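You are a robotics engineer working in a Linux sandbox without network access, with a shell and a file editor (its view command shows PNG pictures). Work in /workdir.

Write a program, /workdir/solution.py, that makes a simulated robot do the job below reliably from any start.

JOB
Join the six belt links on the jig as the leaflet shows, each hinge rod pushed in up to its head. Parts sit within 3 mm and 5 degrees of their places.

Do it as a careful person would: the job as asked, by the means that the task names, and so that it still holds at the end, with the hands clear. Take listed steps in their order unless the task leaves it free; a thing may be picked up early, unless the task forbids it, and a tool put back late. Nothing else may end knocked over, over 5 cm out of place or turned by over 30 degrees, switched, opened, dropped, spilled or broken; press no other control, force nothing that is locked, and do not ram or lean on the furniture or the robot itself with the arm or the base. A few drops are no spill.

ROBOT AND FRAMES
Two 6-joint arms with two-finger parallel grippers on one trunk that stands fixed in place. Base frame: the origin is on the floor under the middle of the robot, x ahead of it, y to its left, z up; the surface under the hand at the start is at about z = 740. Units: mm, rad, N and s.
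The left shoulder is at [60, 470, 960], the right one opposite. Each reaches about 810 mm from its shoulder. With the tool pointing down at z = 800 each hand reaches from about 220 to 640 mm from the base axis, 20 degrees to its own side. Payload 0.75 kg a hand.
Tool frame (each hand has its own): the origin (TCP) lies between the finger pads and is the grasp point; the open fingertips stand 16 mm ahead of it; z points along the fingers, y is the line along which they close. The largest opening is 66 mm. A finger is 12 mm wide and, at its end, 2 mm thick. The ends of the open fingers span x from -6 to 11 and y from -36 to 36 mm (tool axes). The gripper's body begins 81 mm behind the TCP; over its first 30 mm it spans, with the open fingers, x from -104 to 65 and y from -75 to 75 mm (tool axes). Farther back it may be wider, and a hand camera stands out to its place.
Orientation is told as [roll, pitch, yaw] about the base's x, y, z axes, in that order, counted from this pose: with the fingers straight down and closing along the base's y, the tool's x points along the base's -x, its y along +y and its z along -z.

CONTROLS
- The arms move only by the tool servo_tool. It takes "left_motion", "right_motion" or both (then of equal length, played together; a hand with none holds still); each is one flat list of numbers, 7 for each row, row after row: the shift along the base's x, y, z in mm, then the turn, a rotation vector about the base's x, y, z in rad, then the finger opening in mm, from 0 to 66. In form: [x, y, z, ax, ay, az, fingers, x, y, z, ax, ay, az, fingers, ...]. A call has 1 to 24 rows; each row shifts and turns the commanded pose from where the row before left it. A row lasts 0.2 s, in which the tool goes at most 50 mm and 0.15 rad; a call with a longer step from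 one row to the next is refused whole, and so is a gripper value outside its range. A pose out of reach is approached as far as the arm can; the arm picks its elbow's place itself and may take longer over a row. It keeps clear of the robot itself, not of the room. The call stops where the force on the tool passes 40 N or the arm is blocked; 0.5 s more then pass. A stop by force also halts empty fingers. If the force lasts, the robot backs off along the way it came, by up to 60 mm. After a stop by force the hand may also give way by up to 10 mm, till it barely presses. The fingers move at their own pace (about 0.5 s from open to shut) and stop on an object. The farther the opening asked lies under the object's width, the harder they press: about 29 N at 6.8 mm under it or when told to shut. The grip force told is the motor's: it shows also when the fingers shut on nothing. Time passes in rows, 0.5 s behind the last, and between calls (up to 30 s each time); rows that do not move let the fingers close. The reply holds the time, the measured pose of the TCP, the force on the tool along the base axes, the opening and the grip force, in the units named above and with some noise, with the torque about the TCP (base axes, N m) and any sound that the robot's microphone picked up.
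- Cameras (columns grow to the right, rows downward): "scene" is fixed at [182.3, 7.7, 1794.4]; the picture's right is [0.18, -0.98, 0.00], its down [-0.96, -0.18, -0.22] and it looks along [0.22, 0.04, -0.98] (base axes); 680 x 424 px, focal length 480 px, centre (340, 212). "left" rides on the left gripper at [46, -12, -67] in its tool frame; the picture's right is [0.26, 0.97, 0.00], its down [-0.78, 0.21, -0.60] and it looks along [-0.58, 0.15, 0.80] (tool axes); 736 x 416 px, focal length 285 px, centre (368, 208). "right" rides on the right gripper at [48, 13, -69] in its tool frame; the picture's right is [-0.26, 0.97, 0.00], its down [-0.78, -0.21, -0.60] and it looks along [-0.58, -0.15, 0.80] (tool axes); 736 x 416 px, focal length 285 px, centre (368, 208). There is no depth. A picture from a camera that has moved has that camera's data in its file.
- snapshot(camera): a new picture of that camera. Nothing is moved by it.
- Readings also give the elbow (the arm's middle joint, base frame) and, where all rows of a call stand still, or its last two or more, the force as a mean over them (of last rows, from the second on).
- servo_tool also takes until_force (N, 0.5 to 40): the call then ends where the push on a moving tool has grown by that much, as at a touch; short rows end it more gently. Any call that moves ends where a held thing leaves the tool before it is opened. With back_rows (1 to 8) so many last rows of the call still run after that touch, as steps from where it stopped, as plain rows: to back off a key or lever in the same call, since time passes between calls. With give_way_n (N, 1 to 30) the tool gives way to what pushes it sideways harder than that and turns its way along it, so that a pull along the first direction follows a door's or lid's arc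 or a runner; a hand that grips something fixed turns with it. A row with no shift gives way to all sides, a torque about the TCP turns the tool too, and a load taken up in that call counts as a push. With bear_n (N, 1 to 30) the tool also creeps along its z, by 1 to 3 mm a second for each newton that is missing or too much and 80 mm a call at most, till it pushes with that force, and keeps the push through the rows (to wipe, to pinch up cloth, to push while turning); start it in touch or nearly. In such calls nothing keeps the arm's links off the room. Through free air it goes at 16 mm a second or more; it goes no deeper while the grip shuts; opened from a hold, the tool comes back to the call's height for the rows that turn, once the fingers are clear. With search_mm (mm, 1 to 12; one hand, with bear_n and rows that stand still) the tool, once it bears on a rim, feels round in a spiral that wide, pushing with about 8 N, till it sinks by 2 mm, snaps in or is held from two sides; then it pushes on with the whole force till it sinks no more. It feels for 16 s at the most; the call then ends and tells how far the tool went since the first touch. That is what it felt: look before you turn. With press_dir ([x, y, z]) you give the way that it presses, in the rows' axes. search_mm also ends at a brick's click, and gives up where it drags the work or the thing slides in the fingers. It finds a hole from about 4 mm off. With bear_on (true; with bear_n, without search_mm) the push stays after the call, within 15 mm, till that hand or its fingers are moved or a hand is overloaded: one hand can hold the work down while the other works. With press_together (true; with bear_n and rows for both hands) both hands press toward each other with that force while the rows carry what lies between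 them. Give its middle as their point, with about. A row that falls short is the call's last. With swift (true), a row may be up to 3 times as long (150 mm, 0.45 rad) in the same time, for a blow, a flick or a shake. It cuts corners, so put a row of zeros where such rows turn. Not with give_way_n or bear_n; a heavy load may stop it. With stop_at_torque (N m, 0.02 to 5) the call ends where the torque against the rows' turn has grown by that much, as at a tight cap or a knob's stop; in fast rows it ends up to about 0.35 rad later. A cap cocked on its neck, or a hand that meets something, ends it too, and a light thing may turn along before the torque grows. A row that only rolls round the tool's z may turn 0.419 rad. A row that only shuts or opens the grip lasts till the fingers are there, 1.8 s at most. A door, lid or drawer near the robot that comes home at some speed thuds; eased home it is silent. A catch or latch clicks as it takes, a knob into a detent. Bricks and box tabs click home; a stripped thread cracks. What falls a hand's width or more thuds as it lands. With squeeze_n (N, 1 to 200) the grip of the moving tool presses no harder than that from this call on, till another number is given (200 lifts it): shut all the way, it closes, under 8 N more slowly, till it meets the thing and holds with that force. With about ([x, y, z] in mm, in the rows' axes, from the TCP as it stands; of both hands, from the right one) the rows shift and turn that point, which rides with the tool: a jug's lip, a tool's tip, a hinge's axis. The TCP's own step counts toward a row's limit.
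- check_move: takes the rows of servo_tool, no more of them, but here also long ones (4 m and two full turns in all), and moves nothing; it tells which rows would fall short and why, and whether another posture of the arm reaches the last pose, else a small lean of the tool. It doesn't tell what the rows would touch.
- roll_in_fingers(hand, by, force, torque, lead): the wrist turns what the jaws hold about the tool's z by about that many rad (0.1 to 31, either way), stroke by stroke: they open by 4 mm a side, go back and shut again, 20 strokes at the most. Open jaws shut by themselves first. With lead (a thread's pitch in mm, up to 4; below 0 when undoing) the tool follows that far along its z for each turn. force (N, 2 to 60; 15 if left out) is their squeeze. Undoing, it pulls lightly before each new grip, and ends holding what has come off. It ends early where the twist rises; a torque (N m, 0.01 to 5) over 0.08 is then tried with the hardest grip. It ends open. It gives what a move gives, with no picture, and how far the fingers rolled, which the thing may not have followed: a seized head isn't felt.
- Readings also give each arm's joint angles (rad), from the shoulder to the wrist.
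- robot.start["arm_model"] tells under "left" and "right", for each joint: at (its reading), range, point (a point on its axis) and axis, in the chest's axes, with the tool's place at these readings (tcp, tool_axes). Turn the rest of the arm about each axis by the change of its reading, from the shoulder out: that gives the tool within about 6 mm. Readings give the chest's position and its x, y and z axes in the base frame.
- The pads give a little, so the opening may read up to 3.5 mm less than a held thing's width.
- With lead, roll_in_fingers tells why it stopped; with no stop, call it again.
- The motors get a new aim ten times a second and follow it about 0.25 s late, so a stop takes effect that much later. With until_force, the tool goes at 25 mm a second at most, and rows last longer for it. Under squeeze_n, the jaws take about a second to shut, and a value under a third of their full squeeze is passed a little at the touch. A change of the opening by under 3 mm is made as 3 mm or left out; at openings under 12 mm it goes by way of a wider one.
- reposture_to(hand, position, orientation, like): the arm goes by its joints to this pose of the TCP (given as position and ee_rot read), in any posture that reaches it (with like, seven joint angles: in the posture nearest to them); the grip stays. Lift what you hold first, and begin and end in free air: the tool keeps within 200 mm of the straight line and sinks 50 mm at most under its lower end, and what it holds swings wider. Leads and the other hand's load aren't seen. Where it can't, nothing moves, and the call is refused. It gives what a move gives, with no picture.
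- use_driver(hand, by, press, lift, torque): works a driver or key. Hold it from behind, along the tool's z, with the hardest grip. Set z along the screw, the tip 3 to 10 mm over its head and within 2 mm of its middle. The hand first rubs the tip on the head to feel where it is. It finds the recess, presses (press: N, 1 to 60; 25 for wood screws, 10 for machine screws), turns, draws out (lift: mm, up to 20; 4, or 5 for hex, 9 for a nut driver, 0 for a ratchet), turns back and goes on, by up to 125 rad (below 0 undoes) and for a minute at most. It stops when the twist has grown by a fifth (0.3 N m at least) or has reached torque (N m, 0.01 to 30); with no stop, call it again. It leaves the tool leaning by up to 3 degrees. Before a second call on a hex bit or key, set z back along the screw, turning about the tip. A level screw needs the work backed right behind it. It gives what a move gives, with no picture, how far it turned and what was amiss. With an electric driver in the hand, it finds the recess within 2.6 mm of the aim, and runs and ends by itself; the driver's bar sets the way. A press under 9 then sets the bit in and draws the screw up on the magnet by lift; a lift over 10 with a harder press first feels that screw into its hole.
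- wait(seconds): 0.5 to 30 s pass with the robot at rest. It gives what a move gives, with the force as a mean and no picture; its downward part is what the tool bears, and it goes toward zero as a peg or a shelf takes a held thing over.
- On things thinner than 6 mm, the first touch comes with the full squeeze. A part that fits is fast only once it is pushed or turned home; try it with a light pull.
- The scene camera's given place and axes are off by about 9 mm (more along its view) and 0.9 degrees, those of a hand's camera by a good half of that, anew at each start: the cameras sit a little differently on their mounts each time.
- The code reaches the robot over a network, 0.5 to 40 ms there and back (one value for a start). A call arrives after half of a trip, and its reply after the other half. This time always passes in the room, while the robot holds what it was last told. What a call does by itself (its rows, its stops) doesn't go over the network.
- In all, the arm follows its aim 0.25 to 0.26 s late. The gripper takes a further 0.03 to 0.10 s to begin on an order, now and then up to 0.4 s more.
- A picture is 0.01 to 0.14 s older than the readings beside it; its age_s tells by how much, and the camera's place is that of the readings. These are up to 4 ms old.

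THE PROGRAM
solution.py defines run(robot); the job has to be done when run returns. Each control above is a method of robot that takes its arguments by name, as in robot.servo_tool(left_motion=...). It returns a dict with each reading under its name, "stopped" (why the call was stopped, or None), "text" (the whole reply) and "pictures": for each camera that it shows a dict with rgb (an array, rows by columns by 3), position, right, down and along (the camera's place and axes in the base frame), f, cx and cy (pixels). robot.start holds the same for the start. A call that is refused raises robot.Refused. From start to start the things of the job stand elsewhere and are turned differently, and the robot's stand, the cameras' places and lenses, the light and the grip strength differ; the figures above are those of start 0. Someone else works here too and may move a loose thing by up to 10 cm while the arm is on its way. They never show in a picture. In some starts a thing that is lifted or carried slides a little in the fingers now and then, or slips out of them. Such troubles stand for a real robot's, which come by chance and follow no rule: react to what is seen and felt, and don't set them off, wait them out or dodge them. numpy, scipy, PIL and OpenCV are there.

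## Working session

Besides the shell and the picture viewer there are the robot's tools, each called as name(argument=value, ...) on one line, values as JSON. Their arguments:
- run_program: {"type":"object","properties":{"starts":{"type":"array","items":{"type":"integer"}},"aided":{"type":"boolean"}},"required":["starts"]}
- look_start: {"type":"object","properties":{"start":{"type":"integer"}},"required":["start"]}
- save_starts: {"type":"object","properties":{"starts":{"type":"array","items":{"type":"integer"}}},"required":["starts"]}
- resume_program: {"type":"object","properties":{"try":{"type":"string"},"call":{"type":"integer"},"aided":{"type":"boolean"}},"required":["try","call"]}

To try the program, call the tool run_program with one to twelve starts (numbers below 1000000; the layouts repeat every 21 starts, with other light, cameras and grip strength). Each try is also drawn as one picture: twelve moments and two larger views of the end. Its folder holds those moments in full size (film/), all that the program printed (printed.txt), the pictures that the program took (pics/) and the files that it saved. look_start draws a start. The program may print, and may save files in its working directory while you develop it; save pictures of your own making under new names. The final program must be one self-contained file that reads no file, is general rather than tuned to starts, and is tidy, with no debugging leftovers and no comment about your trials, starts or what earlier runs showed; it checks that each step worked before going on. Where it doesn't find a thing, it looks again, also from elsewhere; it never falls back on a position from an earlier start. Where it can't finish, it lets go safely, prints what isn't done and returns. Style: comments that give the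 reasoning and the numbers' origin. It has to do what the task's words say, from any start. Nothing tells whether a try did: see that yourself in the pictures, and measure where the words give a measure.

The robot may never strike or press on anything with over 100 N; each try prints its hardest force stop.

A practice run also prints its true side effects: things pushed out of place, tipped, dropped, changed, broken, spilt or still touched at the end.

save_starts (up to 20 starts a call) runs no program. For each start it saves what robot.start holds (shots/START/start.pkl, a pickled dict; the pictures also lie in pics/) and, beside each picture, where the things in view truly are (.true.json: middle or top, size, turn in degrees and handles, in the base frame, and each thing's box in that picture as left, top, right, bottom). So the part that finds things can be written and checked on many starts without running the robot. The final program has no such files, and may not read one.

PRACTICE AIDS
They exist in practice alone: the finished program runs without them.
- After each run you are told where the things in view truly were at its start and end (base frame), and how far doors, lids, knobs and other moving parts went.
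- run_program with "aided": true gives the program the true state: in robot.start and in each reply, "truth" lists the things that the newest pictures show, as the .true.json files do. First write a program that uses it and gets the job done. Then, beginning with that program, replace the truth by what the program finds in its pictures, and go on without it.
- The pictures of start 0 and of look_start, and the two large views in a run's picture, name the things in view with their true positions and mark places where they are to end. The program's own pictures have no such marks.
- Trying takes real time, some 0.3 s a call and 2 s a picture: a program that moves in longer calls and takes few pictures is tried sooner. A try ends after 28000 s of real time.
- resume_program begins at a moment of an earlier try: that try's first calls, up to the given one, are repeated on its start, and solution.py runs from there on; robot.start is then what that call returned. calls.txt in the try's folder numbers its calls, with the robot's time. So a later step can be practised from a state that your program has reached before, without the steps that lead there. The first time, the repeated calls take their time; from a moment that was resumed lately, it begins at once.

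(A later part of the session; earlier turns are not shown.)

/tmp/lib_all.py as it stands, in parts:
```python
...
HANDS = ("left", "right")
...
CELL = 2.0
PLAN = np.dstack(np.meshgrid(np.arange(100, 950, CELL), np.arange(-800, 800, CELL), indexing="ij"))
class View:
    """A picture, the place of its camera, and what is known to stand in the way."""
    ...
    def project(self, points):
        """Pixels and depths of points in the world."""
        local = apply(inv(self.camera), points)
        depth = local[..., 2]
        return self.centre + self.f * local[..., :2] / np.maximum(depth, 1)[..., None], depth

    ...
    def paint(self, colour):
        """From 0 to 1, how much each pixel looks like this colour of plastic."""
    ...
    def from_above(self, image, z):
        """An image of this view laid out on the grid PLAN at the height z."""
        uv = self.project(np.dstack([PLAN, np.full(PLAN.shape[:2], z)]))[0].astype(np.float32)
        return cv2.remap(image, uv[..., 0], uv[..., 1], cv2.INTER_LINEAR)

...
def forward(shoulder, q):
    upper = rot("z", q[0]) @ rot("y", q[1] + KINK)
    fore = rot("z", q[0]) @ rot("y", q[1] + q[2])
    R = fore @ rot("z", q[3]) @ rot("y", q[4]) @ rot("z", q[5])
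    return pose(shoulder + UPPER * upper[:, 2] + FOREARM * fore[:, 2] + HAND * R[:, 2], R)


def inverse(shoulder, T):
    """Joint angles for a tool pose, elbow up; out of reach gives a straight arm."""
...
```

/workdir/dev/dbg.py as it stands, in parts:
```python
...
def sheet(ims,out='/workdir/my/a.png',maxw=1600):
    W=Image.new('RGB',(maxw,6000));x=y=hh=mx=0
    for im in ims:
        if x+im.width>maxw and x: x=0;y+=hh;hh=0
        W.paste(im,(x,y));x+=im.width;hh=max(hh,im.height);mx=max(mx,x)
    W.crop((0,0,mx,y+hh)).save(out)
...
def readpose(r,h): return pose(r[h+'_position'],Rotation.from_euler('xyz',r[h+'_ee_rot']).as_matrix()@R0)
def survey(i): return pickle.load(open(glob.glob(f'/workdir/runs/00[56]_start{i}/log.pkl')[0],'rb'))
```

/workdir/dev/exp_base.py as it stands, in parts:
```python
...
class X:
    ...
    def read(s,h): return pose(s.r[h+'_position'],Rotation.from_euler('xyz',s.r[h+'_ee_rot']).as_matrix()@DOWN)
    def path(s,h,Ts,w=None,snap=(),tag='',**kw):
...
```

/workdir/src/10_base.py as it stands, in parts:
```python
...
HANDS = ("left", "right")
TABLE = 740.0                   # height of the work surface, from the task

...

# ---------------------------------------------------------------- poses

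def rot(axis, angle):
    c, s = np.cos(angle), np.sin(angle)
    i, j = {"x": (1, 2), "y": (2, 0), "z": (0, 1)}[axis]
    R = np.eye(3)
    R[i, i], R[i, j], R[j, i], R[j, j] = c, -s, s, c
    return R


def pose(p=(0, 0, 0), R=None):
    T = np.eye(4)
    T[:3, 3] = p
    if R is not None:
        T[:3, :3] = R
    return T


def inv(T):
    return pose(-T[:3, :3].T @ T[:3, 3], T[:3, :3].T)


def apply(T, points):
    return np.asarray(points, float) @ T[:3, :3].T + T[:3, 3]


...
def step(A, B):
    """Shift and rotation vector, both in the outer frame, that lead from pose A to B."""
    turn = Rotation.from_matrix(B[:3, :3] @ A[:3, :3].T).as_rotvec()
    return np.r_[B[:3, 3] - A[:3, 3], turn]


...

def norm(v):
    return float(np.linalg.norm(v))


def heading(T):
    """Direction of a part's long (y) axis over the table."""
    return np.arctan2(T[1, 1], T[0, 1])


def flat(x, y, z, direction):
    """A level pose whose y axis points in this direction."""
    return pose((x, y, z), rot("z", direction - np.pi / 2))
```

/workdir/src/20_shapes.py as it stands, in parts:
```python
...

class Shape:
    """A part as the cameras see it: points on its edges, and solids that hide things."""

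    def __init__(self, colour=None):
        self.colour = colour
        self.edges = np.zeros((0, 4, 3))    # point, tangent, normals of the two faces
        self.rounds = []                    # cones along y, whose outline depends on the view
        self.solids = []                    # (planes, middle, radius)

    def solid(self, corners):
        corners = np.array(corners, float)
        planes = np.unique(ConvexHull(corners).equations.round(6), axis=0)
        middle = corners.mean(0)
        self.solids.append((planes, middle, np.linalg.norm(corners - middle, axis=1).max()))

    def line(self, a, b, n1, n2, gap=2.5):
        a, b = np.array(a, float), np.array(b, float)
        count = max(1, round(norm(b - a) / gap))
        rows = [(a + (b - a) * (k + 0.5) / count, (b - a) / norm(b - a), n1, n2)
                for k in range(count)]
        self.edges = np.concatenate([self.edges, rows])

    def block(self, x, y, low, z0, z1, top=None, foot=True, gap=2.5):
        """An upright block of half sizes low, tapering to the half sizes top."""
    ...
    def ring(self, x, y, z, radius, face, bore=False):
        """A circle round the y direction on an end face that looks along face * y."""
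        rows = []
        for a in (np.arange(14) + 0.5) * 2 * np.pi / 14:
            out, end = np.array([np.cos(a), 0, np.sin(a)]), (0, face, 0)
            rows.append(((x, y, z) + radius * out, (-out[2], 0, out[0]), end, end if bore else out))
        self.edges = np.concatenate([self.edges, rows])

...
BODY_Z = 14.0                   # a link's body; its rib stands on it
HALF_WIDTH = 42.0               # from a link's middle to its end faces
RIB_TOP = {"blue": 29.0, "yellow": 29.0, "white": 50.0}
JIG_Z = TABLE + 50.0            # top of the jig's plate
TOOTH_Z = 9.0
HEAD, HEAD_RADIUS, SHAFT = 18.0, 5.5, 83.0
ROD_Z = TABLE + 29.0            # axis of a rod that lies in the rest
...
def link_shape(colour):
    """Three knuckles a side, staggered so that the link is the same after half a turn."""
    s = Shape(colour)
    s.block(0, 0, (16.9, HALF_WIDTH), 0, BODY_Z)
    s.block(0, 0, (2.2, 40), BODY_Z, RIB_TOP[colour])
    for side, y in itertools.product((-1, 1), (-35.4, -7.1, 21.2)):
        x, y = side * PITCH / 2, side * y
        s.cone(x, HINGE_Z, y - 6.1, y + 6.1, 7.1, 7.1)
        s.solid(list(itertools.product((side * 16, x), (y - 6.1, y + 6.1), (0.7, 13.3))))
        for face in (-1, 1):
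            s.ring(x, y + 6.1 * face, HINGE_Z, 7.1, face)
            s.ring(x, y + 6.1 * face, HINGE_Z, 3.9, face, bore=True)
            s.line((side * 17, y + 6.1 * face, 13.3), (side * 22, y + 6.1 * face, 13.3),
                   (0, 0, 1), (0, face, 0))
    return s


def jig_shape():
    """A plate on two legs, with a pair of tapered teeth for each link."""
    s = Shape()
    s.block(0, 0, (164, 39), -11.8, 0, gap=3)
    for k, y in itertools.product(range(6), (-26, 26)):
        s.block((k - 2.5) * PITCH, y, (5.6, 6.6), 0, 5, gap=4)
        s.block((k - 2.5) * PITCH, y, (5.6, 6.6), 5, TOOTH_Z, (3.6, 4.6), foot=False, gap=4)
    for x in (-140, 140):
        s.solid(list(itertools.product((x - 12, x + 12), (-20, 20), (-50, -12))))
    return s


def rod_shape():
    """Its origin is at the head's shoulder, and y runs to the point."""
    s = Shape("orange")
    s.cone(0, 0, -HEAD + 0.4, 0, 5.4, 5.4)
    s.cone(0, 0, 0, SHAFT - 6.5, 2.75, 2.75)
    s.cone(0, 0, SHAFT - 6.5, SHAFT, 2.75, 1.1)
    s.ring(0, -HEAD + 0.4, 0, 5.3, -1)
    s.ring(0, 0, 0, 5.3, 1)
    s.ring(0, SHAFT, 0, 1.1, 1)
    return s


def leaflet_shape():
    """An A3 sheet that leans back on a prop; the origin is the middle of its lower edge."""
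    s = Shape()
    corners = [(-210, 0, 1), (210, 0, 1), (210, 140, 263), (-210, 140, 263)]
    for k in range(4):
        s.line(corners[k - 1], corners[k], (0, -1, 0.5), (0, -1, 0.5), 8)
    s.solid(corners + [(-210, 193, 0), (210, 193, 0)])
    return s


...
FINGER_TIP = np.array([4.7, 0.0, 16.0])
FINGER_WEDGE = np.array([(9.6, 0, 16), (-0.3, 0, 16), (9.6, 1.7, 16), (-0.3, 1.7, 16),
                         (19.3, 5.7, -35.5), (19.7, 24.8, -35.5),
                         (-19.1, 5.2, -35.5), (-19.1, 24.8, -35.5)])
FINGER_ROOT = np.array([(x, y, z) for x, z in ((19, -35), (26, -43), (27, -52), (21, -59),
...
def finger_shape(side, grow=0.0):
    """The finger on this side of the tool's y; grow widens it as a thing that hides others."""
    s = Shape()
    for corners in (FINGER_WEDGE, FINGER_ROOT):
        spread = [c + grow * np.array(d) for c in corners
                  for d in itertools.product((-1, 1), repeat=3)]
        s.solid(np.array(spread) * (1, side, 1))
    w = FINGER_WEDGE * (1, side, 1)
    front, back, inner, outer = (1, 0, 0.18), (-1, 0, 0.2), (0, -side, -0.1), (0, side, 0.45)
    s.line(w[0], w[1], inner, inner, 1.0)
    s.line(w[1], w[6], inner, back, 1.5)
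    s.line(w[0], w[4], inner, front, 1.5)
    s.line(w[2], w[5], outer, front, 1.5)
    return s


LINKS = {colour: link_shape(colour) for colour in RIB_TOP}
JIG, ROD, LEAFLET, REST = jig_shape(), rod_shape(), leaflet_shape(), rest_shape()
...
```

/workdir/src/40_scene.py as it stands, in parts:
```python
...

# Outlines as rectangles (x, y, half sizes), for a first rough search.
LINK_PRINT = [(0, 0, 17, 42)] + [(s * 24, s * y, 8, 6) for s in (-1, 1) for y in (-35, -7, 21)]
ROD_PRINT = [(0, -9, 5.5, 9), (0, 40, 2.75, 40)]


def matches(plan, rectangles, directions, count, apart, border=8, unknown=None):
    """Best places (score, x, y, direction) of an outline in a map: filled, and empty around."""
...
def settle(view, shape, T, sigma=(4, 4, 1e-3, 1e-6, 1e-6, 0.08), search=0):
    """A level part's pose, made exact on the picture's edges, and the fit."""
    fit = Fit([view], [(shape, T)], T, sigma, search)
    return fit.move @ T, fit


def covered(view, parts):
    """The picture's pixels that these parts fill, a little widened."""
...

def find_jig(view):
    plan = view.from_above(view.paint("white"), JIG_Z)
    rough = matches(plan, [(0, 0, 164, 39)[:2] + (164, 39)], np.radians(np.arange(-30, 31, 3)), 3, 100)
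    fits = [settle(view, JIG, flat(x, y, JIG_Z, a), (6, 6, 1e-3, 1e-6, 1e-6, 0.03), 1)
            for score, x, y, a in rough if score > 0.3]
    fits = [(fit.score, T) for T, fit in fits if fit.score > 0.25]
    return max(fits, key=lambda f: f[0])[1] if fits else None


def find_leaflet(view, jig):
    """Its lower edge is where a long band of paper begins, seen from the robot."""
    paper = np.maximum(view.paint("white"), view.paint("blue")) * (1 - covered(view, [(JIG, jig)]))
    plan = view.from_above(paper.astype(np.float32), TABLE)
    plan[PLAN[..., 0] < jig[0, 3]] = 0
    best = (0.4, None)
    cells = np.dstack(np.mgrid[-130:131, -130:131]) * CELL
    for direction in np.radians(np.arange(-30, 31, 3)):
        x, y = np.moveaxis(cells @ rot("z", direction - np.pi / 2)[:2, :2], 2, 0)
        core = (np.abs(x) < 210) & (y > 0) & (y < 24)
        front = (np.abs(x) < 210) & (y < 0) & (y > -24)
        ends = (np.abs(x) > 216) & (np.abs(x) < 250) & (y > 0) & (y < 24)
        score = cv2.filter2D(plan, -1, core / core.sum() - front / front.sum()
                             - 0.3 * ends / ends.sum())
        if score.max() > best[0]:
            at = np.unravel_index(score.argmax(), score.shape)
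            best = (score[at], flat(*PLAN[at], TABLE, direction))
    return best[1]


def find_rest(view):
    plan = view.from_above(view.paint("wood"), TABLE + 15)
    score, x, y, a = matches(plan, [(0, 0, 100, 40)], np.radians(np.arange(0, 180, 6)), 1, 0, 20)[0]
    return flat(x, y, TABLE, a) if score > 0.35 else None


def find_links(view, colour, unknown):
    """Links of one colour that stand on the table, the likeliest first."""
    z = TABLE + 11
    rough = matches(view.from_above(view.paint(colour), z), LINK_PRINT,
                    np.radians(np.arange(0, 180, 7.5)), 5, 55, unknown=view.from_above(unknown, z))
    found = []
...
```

```bash
cd /workdir; python - <<'E'
s=open('src/10_base.py').read()
s=s.replace('''# ---------------------------------------------------------------- poses''','''class Mishap(Exception):
    """A step went wrong; the things have to be looked at anew."""


# ---------------------------------------------------------------- poses''')
s=s.replace('''def norm(v):''','''def nudged(T, by):
    """The pose after a step as step() gives it."""
    return pose(T[:3, 3] + by[:3], Rotation.from_rotvec(by[3:]).as_matrix() @ T[:3, :3])


def wrap(angle):
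    return (angle + np.pi) % (2 * np.pi) - np.pi


def norm(v):''')
s=s.replace('TABLE = 740.0 ','UP = np.array([0.0, 0.0, 1.0])\nTABLE = 740.0 ')
open('src/10_base.py','w').write(s)

s=open('src/20_shapes.py').read()
s=s.replace('''        self.solids = []                    # (planes, middle, radius)

    def solid(self, corners):
        corners = np.array(corners, float)
        planes = np.unique(ConvexHull(corners).equations.round(6), axis=0)
        middle = corners.mean(0)
        self.solids.append((planes, middle, np.linalg.norm(corners - middle, axis=1).max()))
''','''        self.solids = []
        self.bulk = []                      # a few coarser solids, to keep clear of
        self.skin = np.zeros((0, 3))        # points on these, for when the part is carried

    def solid(self, corners):
        self.solids.append(convex(corners))

    def keep_off(self, x, y, z):
        self.bulk.append(convex(box(x, y, z)))
        self.skin = np.r_[self.skin, wire(box(x, y, z), 10)]
''')
s=s.replace('''class Shape:''','''def box(x, y, z):
    """The corners of a box with these ranges."""
    return np.array(list(itertools.product(x, y, z)), float)


def convex(corners):
    """A solid as its faces' planes, and the middle and radius of a ball around it."""
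    corners = np.array(corners, float)
    planes = np.unique(ConvexHull(corners).equations.round(6), axis=0)
    middle = corners.mean(0)
    return planes, middle, np.linalg.norm(corners - middle, axis=1).max()


def wire(corners, gap):
    """Points along the twelve edges of a solid whose corners are listed like a box's."""
    pairs = [(corners[i], corners[i + bit]) for i in range(8) for bit in (1, 2, 4) if not i & bit]
    points = [np.linspace(a, b, int(norm(b - a) / gap) + 2) for a, b in pairs]
    return np.unique(np.concatenate(points).round(3), axis=0)


class Shape:''')
s=s.replace('''            s.line((side * 17, y + 6.1 * face, 13.3), (side * 22, y + 6.1 * face, 13.3),
                   (0, 0, 1), (0, face, 0))
''','''            s.line((side * 17, y + 6.1 * face, 13.3), (side * 22, y + 6.1 * face, 13.3),
                   (0, 0, 1), (0, face, 0))
    s.keep_off((-32, 32), (-HALF_WIDTH, HALF_WIDTH), (0, BODY_Z))
    s.keep_off((-2.2, 2.2), (-40, 40), (BODY_Z, RIB_TOP[colour]))
''')
s=s.replace('''s.solid(list(itertools.product((side * 16, x), (y - 6.1, y + 6.1), (0.7, 13.3))))''','''s.solid(box((side * 16, x), (y - 6.1, y + 6.1), (0.7, 13.3)))''')
s=s.replace('''        s.solid(list(itertools.product((x - 12, x + 12), (-20, 20), (-50, -12))))
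''','''        s.solid(box((x - 12, x + 12), (-20, 20), (-50, -12)))
        s.keep_off((x - 12, x + 12), (-20, 20), (-50, -12))
        s.keep_off((x, x * 1.22), (-12, 12), (-50, -43))        # the leg's foot
    s.keep_off((-164, 164), (-39, 39), (-12, 0))
    s.keep_off((-131, 131), (-32, 32), (0, TOOTH_Z))
''')
s=s.replace('''    s.ring(0, SHAFT, 0, 1.1, 1)
''','''    s.ring(0, SHAFT, 0, 1.1, 1)
    s.keep_off((-HEAD_RADIUS, HEAD_RADIUS), (-HEAD, 0), (-HEAD_RADIUS, HEAD_RADIUS))
    s.keep_off((-2.7, 2.7), (0, SHAFT), (-2.7, 2.7))
''')
s=s.replace('''    s.solid(corners + [(-210, 193, 0), (210, 193, 0)])
''','''    s.solid(corners + [(-210, 193, 0), (210, 193, 0)])
    s.bulk.append(convex(corners + [(-210, 193, 0), (210, 193, 0)]))
''')
s=s.replace('''    s = Shape()
    s.block(0, 0, (100, 40), 0, 31)
''','''    """Only an obstacle: its rails are left out."""
    s = Shape()
    s.keep_off((-100, 100), (-40, 40), (0, 31))
''')
s=s.replace('''FINGER_WEDGE = np.array([(9.6, 0, 16), (-0.3, 0, 16), (9.6, 1.7, 16), (-0.3, 1.7, 16),
                         (19.3, 5.7, -35.5), (19.7, 24.8, -35.5),
                         (-19.1, 5.2, -35.5), (-19.1, 24.8, -35.5)])''','''FINGER_WEDGE = np.array([(9.6, 0, 16), (-0.3, 0, 16), (9.6, 1.7, 16), (-0.3, 1.7, 16),
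                         (19.3, 5.7, -35.5), (-19.1, 5.2, -35.5),
                         (19.7, 24.8, -35.5), (-19.1, 24.8, -35.5)])''')
s=s.replace('''    s.line(w[1], w[6], inner, back, 1.5)''','''    s.line(w[1], w[5], inner, back, 1.5)''').replace('''    s.line(w[2], w[5], outer, front, 1.5)''','''    s.line(w[2], w[6], outer, front, 1.5)''')
s=s.rstrip()+'''


# The rest of a gripper, as the other hand's camera shows it: the fingers' rail, the motors,
# the box on the far side, and the camera (on its place for either hand).
GRIPPER_BOXES = [box((-24, 24), (-75, 75), (-100, -66)), box((-35, 35), (-35, 35), (-230, -100)),
                 box((-110, -25), (-25, 25), (-137, -92)), box((24, 65), (-24, 24), (-92, -70))]
GRIPPER = Shape()
GRIPPER.solids = GRIPPER.bulk = [convex(corners) for corners in GRIPPER_BOXES]
BODY_SKIN = np.concatenate([wire(corners, 14) for corners in GRIPPER_BOXES])
FINGER_SKIN = np.r_[wire(FINGER_WEDGE, 6), wire(box((-27, 26), (5, 28), (-66, -42)), 12)]


def gripper_skin(width):
    finger = FINGER_SKIN + (0, width / 2, 0)
    return np.r_[finger, finger * (1, -1, 1), BODY_SKIN]


def clearance(points, parts, enough=40.0):
    """How far the points stay from these parts, at least; more than enough isn't told."""
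    least = enough
    for shape, T in parts:
        local = (points - T[:3, 3]) @ T[:3, :3]
        for planes, middle, radius in shape.bulk:
            near = local[((local - middle) ** 2).sum(1) < (radius + enough) ** 2]
            if len(near):
                least = min(least, (near @ planes[:, :3].T + planes[:, 3]).max(1).min())
    return least
'''
s=s.replace('''    s.line(w[2], w[6], outer, front, 1.5)
''','''    s.line(w[2], w[6], outer, front, 1.5)
    s.bulk = s.solids
''')
open('src/20_shapes.py','w').write(s)

s=open('src/40_scene.py').read()
a=s.index('def find_jig')
s=s[:a]+'''def find_jig(view):
    """The jig's front faces the robot, so only turns of up to 30 degrees are tried."""
    plan = view.from_above(view.paint("white"), JIG_Z)
    rough = matches(plan, [(0, 0, 164, 39)], np.radians(np.arange(-30, 31, 3)), 3, 100)
    fits = [settle(view, JIG, flat(x, y, JIG_Z, a), (6, 6, 1e-3, 1e-6, 1e-6, 0.03), 1)
            for score, x, y, a in rough if score > 0.3]
    T, fit = max(fits, key=lambda f: f[1].score, default=(None, None))
    return T if fit and fit.score > 0.4 else None


def find_leaflet(view, jig):
    """Its lower edge is where a long band of paper begins behind the jig."""
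    paper = np.maximum(view.paint("white"), view.paint("blue")) * (1 - covered(view, [(JIG, jig)]))
    plan = view.from_above(paper.astype(np.float32), TABLE)
    plan[PLAN[..., 0] < jig[0, 3]] = 0
    best = (0.4, None)
    cells = np.dstack(np.mgrid[-130:131, -130:131]) * CELL
    for direction in np.radians(np.arange(-30, 31, 3)):
        x, y = np.moveaxis(cells @ rot("z", direction - np.pi / 2)[:2, :2], 2, 0)
        core = (np.abs(x) < 210) & (y > 0) & (y < 24)
        front = (np.abs(x) < 210) & (y < 0) & (y > -24)
        ends = (np.abs(x) > 216) & (np.abs(x) < 250) & (y > 0) & (y < 24)
        score = cv2.filter2D(plan, -1, core / core.sum() - front / front.sum()
                             - 0.3 * ends / ends.sum())
        if score.max() > best[0]:
            at = np.unravel_index(score.argmax(), score.shape)
            best = (score[at], flat(*PLAN[at], TABLE, direction))
    return best[1]


def find_table(view, jig):
    """For each cell of PLAN, how far it lies inside the table's edges."""
    bare = (view.from_above(view.paint("table"), TABLE) > 0.5).astype(np.uint8)
    labels = cv2.connectedComponents(cv2.morphologyEx(bare, cv2.MORPH_OPEN, np.ones((7, 7))))[1]
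    around = labels[(np.linalg.norm(PLAN - jig[:2, 3], axis=2) < 220) & (labels > 0)]
    top = np.zeros_like(bare)
    if len(around):
        cells = cv2.findNonZero((labels == np.bincount(around).argmax()).astype(np.uint8))
        cv2.fillConvexPoly(top, cv2.convexHull(cells), 1)
    return cv2.distanceTransform(np.pad(top, 1), cv2.DIST_L2, 5)[1:-1, 1:-1] * CELL


def find_rest(view):
    plan = view.from_above(view.paint("wood"), TABLE + 15)
    score, x, y, a = matches(plan, [(0, 0, 100, 40)], np.radians(np.arange(0, 180, 6)), 1, 0, 20)[0]
    return flat(x, y, TABLE, a) if score > 0.35 else None


def find_links(view, colour, known):
    """Links of one colour that stand on the table, the likeliest first."""
    z = TABLE + 11
    rough = matches(view.from_above(view.paint(colour), z), LINK_PRINT,
                    np.radians(np.arange(0, 180, 7.5)), 7, 55, unknown=view.from_above(known, z))
    fits = [settle(view, LINKS[colour], flat(x, y, TABLE, a)) + (score,)
            for score, x, y, a in rough if score > 0.3]
    # Real links score 0.6 to 0.9 on their edges, streaks on the floor under 0.4.
    fits.sort(key=lambda f: -f[1].score - f[2])
    return [T for T, fit, _ in fits if fit.score > 0.47]


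def find_rods(view, z, known):
    """Rods that lie level at this height; the head is the end that shows more orange."""
    plan = view.from_above(view.paint("orange"), z)
    rough = matches(plan, [(0, 0, 3, 50)], np.radians(np.arange(0, 180, 3)), 7, 30,
                    unknown=view.from_above(known, z))
    end = np.array(list(itertools.product(np.arange(-9, 10), np.arange(-HEAD - 6, 2), [0])))
    rods = []
    for score, x, y, a in rough:
        if score > 0.35:
            ways = [flat(x, y, z, d) @ pose((0, (HEAD - SHAFT) / 2, 0)) for d in (a, a + np.pi)]
            pixels = [view.project(apply(T, end))[0].astype(np.float32)[None] for T in ways]
            orange = [cv2.remap(view.paint("orange"), uv, None, cv2.INTER_LINEAR).sum()
                      for uv in pixels]
            T, fit = settle(view, ROD, ways[np.argmax(orange)], (2, 4, 1e-3, 1e-6, 1e-6, 0.04))
            if fit.score > 0.45:
                rods.append(T)
    return rods
'''
s=s.replace("ROD_PRINT = [(0, -9, 5.5, 9), (0, 40, 2.75, 40)]\n","").replace("# Outlines as rectangles (x, y, half sizes)","# A link's outline as rectangles (x, y, half sizes)")
open('src/40_scene.py','w').write(s)
E
cat > dev/t.py <<'E'
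import sys; sys.path.insert(0,'dev')
from dbg import *
ims=[];S={}
for i in range(0,20):
    r=survey(i)[2]; v=View(r['pictures']['scene'])
    jig=find_jig(v); lf=find_leaflet(v,jig); rest=find_rest(v); tab=find_table(v,jig)
    v.screens=[(JIG,jig)]
    unk=covered(v,[(JIG,jig),(LEAFLET,lf)])
    links={c:find_links(v,c,unk) for c in RIB_TOP}; rods=find_rods(v,ROD_Z,unk)
    A=[];B=[]
    for c in RIB_TOP:
        for T in links[c]: A.append(T[:2,3]); B.append(min((t['centre'][:2] for t in r['truth'] if t['name'].startswith(c)),key=lambda p:norm(T[:2,3]-p)))
    sh=np.median(np.array(B)-A,0)
    print(i,[len(x) for x in links.values()],[round(np.degrees(heading(T))) for T in rods],sh,[apply(inv(rest),T[:3,3])[:2].round().tolist() for T in rods[:2]])
    S[i]=dict(jig=jig,leaflet=lf,rest=rest,table=tab,links=links,rods=rods,shift=sh)
    im=np.dstack([v.from_above(v.rgb[...,k].copy(),TABLE) for k in range(3)]); im[(tab>0)&(tab<6)]=(255,0,0)
    ims.append(Image.fromarray(im[::-2,::-2].astype('u1')))
pickle.dump(S,open('my/layouts.pkl','wb'))
sheet(ims)
E
python dev/t.py
```

```text
0 [3, 1, 2] [-15, -15, -15, -14, -14, -14, -13] [-19.16   7.66] [[-81.0, 44.0], [-40.0, 42.0]]
1 [3, 1, 2] [-32, -32, -32, -32, -32, -31, 150] [ 29.7 -14. ] [[-80.0, 42.0], [-0.0, 39.0]]
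2 [3, 1, 2] [-29, -29, -31, -29, -29, -29, -29] [-26.79  11.44] [[79.0, 41.0], [38.0, 41.0]]
3 [3, 1, 2] [20, 20, 20, -158, 20, 22, -159] [11.57  4.15] [[-40.0, -39.0], [39.0, -44.0]]
4 [3, 1, 2] [34, 34, 34, 34, -146, 35, 36] [-22.37  31.92] [[-39.0, -43.0], [84.0, -46.0]]
5 [3, 1, 2] [-166, 14, 15, -166, 13, 15, 16] [ -1.11 -19.95] [[-38.0, 22.0], [-77.0, -43.0]]
6 [3, 1, 2] [10, 8, 8, 8, 9, 9, 6] [ 6.84 25.99] [[-75.0, -45.0], [86.0, -37.0]]
7 [3, 1, 2] [35, 35, 35, 35, -148, 35, 36] [-15.59 -10.9 ] [[-78.0, -44.0], [-38.0, -42.0]]
8 [3, 1, 2] [16, 16, 16, 18, -163, -162, 18] [-5.78 14.66] [[85.0, -42.0], [-75.0, -40.0]]
9 [3, 1, 2] [27, 27, 27, 26, 27, -155, 28] [22.89  2.59] [[-78.0, -38.0], [2.0, -41.0]]
10 [3, 1, 2] [10, 11, 12, 12, 10, -168, 12] [-11.82  14.42] [[82.0, -41.0], [-77.0, -38.0]]
11 [3, 1, 2] [5, 6, -175, 4, -175, 7, -172] [42.03 15.45] [[-1.0, -40.0], [80.0, -42.0]]
12 [3, 1, 2] [-27, -27, -27, -28, -27, 153, -27] [ 15.12 -24.4 ] [[-78.0, 43.0], [-38.0, 41.0]]
13 [3, 1, 2] [172, 172, -9, -9, -8, -8, -8] [ 2.75 10.97] [[-86.0, -19.0], [-45.0, -21.0]]
14 [3, 1, 2] [-11, -11, -10, -11, -12, -9, -10] [  6.5  -28.72] [[-82.0, 38.0], [38.0, 41.0]]
15 [3, 1, 2] [-173, 6, 6, -177, 6, 7] [  5.9  -19.27] [[83.0, 24.0], [-37.0, -43.0]]
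16 [3, 1, 2] [-6, -6, -5, 175, -5, 175, 176] [18.63 12.53] [[-81.0, 44.0], [38.0, 42.0]]
17 [3, 1, 2] [2, 2, 2, 2, 2, 4, 2] [ 2.99 -6.78] [[82.0, -46.0], [-81.0, -40.0]]
18 [3, 1, 2] [-4, -6, -4, -4, -4, -4, -3] [-21.14   4.67] [[37.0, 42.0], [-83.0, 38.0]]
19 [3, 1, 2] [37, 37, -140, -143, 36, 37, 37] [21.69 -2.35] [[-75.0, -42.0], [4.0, -41.0]]
```

View /workdir/my/a.png

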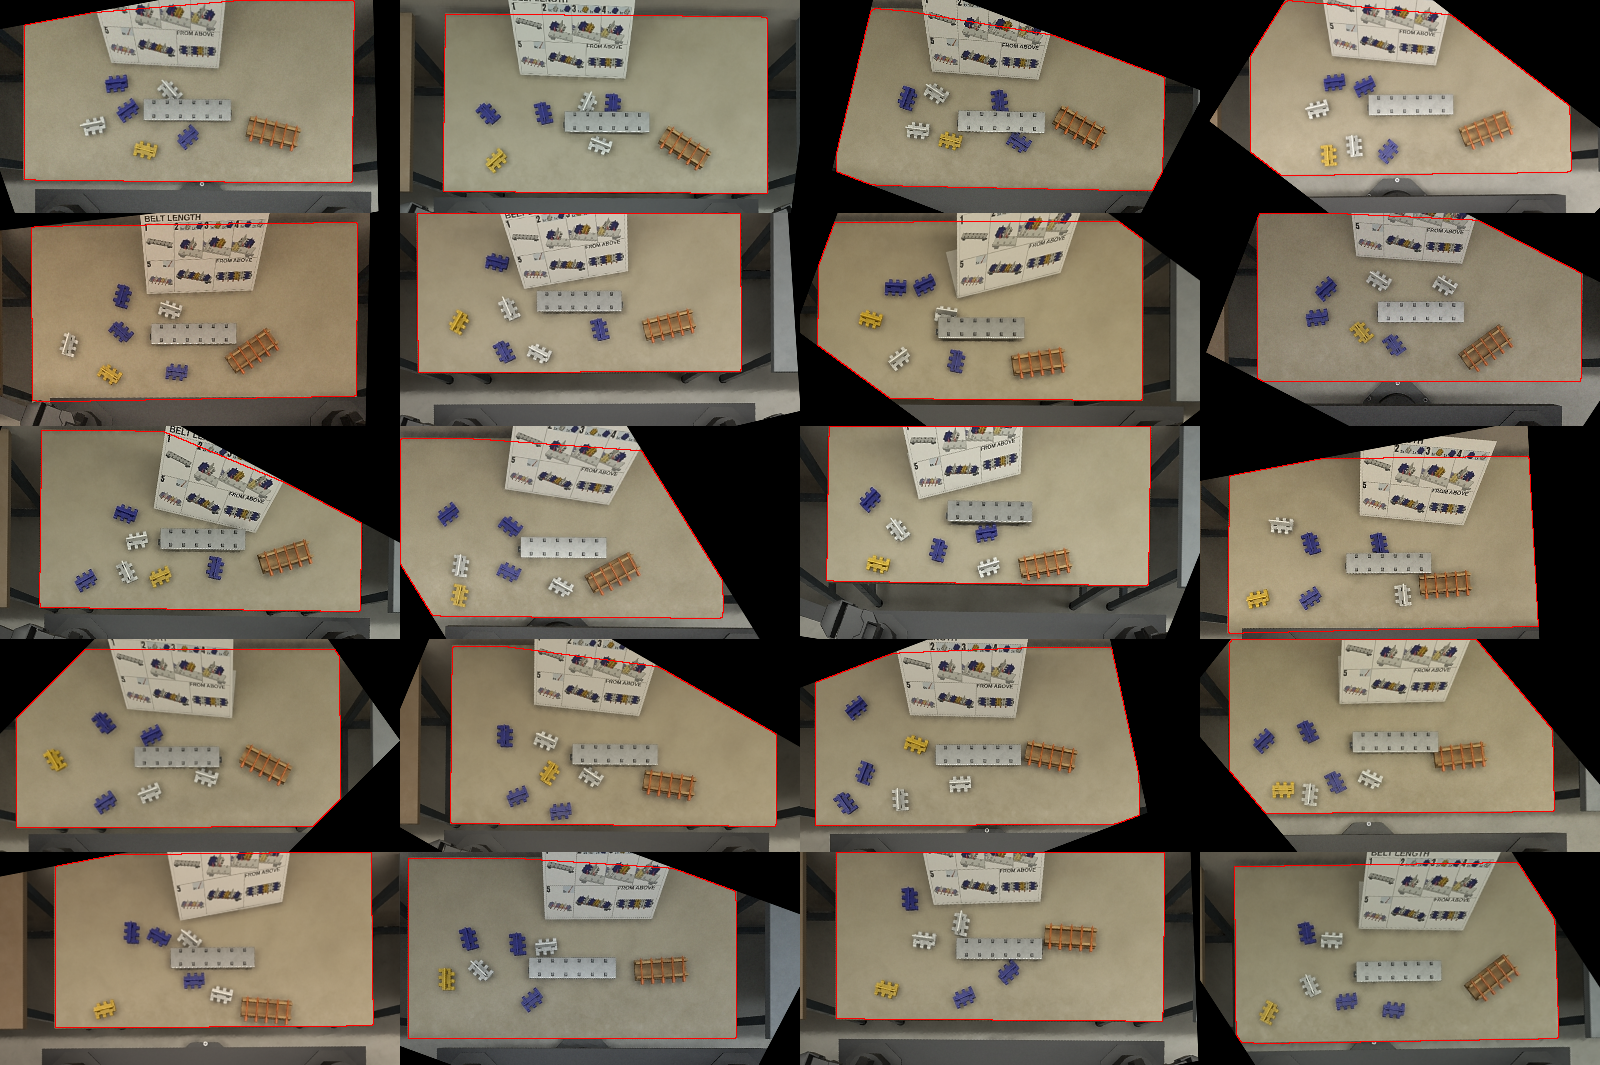

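```bash
cd /workdir; python - <<'E'
s=open('src/40_scene.py').read()
s=s.replace('''    rough = matches(plan, [(0, 0, 3, 50)], np.radians(np.arange(0, 180, 3)), 7, 30,
                    unknown=view.from_above(known, z))''','''    rough = matches(plan, ROD_PRINT, np.radians(np.arange(0, 360, 4)), 7, 34,
                    unknown=view.from_above(known, z))''').replace("if score > 0.35:\n            ways","if score > 0.45:\n            ways")
s=s.replace("# A link's outline as","# Outlines as").replace("for y in (-35, -7, 21)]\n","for y in (-35, -7, 21)]\nROD_PRINT = [(0, -41.5, 5.5, 9), (0, 8, 2.75, 41)]\n")
open('src/40_scene.py','w').write(s)
E
python dev/t.py | cut -c1-70; cat > dev/t2.py <<'E'
import sys; sys.path.insert(0,'dev')
from dbg import *
np.set_printoptions(precision=1)
SH={'left':np.array([60,470,960.]),'right':np.array([60,-470,960.])}
for i in (1,4,11,14):
    L=pickle.load(open(f'runs/009_start{i}/log.pkl','rb'))
    for h in HANDS:
        rows=[]; prev=inverse(SH[h],readpose(L[0],h)); sg=np.zeros(6)
        for r in L[1:]:
            c=inverse(SH[h],r['cmd'][h]); q=inverse(SH[h],readpose(r,h))
            if abs(c-prev).max()<1e-6: continue
            T=forward(SH[h],q); J=np.array([step(T,forward(SH[h],q+d))/1e-5 for d in np.eye(6)*1e-5]).T
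            rows.append((c-q,c-prev,-J[2]/500)); prev=c
        lag,dq,g=map(np.array,zip(*rows)); out=f'{i} {h[0]}'
        for j in range(6):
            m=abs(dq[:,j])>.03; A=np.c_[np.ones(m.sum()),np.sign(dq[m,j])]
            if j in (1,2): A=np.c_[A,g[m,j]-.8,(g[m,j]-.8)*np.sign(dq[m,j])]
            w=np.linalg.lstsq(A,lag[m,j]*1e3,rcond=None)[0]; out+=f' | {w.round().astype(int)} {np.std(lag[m,j]*1e3-A@w):.1f}'
        print(out)
print({k:v for k,v in L[0].items() if k not in ('pictures','truth','text','arm_model')}); print(str(L[0]['arm_model'])[:1500])
E
python dev/t2.py
```

```text
0 [3, 1, 2] [-14, -12, -12, -13, -15, 168, 167] [-19.16   7.66] [[81.0
1 [3, 1, 2] [-32, -32, -32, -32, -32, 149, 148] [ 29.7 -14. ] [[-80.0,
2 [3, 1, 2] [-29, -30, -29, -29, -29, 151] [-26.79  11.44] [[79.0, 41.
3 [3, 1, 2] [20, 20, 20, 20, 20, -158, -165] [11.57  4.15] [[-40.0, -3
4 [3, 1, 2] [34, 34, 34, 35, 34, -144, -145] [-22.37  31.92] [[84.0, -
5 [3, 1, 2] [12, 12, 12, 12, 13, -167, -165] [ -1.11 -19.95] [[83.0, -
6 [3, 1, 2] [10, 8, 8, 8, 10, -171, -173] [ 6.84 25.99] [[-75.0, -44.0
7 [3, 1, 2] [35, 35, 35, 35, 35, 37] [-15.59 -10.9 ] [[-78.0, -41.0], 
8 [3, 1, 2] [15, 15, 15, 15, 15, -163, -163] [-5.78 14.66] [[84.0, -42
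9 [3, 1, 2] [27, 27, 27, 27, 27, 29, -156] [22.89  2.59] [[-78.0, -38.
10 [3, 1, 2] [11, 12, 12, 12, 11, -169, -168] [-11.82  14.42] [[-77.0,
11 [3, 1, 2] [6, 5, 3, 6, 3, -175, -175] [42.03 15.45] [[80.0, -42.0],
12 [3, 1, 2] [-27, -27, -27, -27, -28, 153, 154] [ 15.12 -24.4 ] [[-78
13 [3, 1, 2] [-9, -9, -7, -7, -8, 172] [ 2.75 10.97] [[39.0, 39.0], [7
14 [3, 1, 2] [-10, -12, -11, -11, -11, 168, 172] [  6.5  -28.72] [[76.
15 [3, 1, 2] [6, 8, 8, 8, 7, -173, -171] [  5.9  -19.27] [[43.0, -40.0
16 [3, 1, 2] [-5, -5, -5, -5, -4, 176, 175] [18.63 12.53] [[38.0, 42.0
17 [3, 1, 2] [3, 3, 2, 3, 3, -179, -176] [ 2.99 -6.78] [[-80.0, -40.0]
18 [3, 1, 2] [-4, -5, -4, -4, -4, 176, -3] [-21.14   4.67] [[38.0, 42.
19 [3, 1, 2] [41, 38, 38, 36, -145, 39, -140] [21.69 -2.35] [[-74.0, -
1 l | [-4  3] 7.2 | [  0  16 -41  13] 8.3 | [  -4   -5  -21 -104] 11.1 | [ 5 10] 13.0 | [-15  14] 16.4 | [-2  5] 12.0
1 r | [ 1 -2] 5.7 | [ -3  13 -59  10] 7.0 | [-22  -1 -84 -36] 9.1 | [2 2] 14.5 | [-11   2] 11.4 | [4 4] 8.4
4 l | [-5  3] 7.1 | [ -2  11 -17  16] 11.0 | [ -37   23 -159   60] 15.1 | [5 3] 16.6 | [-10  12] 15.8 | [-7  6] 13.7
4 r | [ 2 -2] 5.4 | [ -2   9 -34  -1] 8.9 | [ -81  -53 -399 -263] 10.9 | [-1 -3] 14.6 | [-12  -2] 15.5 | [3 2] 9.5
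11 l | [-4  2] 9.6 | [ -5  14 -64   7] 6.2 | [ -2  19 -18  49] 10.5 | [2 6] 14.8 | [-17   9] 14.2 | [-7  2] 11.6
11 r | [ 2 -2] 7.2 | [ -5  12 -41  14] 11.1 | [ -45   12 -263   29] 15.0 | [0 3] 15.1 | [-18  -1] 18.7 | [9 6] 7.4
14 l | [0 1] 5.3 | [ -8  14 -90  20] 6.0 | [ -32   30 -156  130] 10.0 | [2 6] 12.3 | [-15   4] 12.3 | [0 5] 9.1
14 r | [ 3 -5] 6.3 | [ 3 11 -7  7] 12.0 | [ 0 10 44 17] 26.2 | [-11  -4] 10.3 | [-8  0] 23.4 | [ 5 -2] 10.7
{'stopped': None, 't': 0.0, 'left_position': [383.1, 259.4, 1025.4], 'left_ee_rot': [0.01, 0.009, -0.004], 'left_wrist_force': [-0.3, -0.2, 0.4], 'left_wrist_torque': [0.04, 0.01, 0.02], 'left_width': 66.1, 'left_grasp_force': 0.1, 'left_joint angles': [0.579, 0.101, 0.0, 1.56, -0.003, 1.494, 0.576], 'left_elbow': [134.9, 421.0, 1252.0], 'right_position': [286.7, -35.4, 1061.3], 'right_ee_rot': [-0.016, 0.007, 0.004], 'right_wrist_force': [-0.2, 0.4, -0.2], 'right_wrist_torque': [0.04, 0.02, 0.0], 'right_width': 66.1, 'right_grasp_force': 0.1, 'right_joint angles': [1.091, 0.527, 0.0, 0.801, 0.0, 1.831, 1.086], 'right_elbow': [154.0, -290.1, 1189.1], 'chest position': [0.2, -0.1, 959.9], 'chest axes': [[1.0, 0.0, 0.0], [0.0, 1.0, 0.0], [0.0, 0.0, 1.0]]}
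{'left': {'at': [0.57945, 0.10158, 0.0, 1.56015, -0.00297, 1.49383, 0.57578], 'range': [[-3.05433, 3.05433], [-1.81514, 1.22173], [0.0, 0.0], [0.03491, 3.10669], [-3.05433, 3.05433], [-1.8326, 2.19911], [-3.05433, 3.05433]], 'point': [[60.0, 470.0, -48.0], [60.0, 470.0, 0.0], [60.0, 470.0, 0.0], [135.0, 420.9, 292.4], [301.7, 311.9, 274.2], [385.0, 257.3, 265.2], [384.0, 258.4, 160.4]], 'axis': [[0.0, 0.0, -1.0], [0.5475, 0.8368, 0.0], [0.0, 0.0, 0.0], [0.5475, 0.8368, 0.0], [-0.8333, 0.5452, 0.0909], [0.5477, 0.8367, 0.0029], [0.0102, -0.0101, 0.9999]], 'slides': [False, False, False, False, False, False, False], 'tcp': [383.1, 259.4, 65.4], 'tool_axes': [[-1.0, 0.0029, 0.0095], [0.003, 0.9999, 0.0101], [-0.0094, 0.0101, -0.9999]]}, 'right': {'at': [1.09031, 0.52744, 0.0, 0.80163, -0.00035, 1.83068, 1.08647], 'range': [[-3.05433, 3.05433], [-1.81514, 1.22173], [0.0, 0.0], [0.03491, 3.10669], [-3.05433, 3.05433], [-1.8326, 2.19911], [-3.05433, 3.05433]], 'point': [[60.0, -470.0, -48.1], [60.0, -470.0, 0.0], [60.0, -470.0, 0.0], [153.6, -290.5, 229.3], [243.3, -118.3, 277.1], [288.2, -32.2, 301.0], [287.4, -33.9, 196.3]], 'axis': [[0.0, 0.0, 1.0], [-0.8868, 0.4622, 0.0], [0.0, 0.0, 0.0], [-0.8868, 0.4622, 0.0], [0.4488, 0.861, 0.2393], [-0.8867, 0.4623, -0.0003], [-0.0082, -0.0163, -0.9998]], 'slides': [False, False, False, False, False, False, False], 'tcp': [286.7, -35.4, 101.3], 'tool_axes': [[-1.0, -0.003, 0.0074], [-0.0031, 0.9999, -0.0163], [-0.0074, -0.0163, -0.9998]]}}
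```

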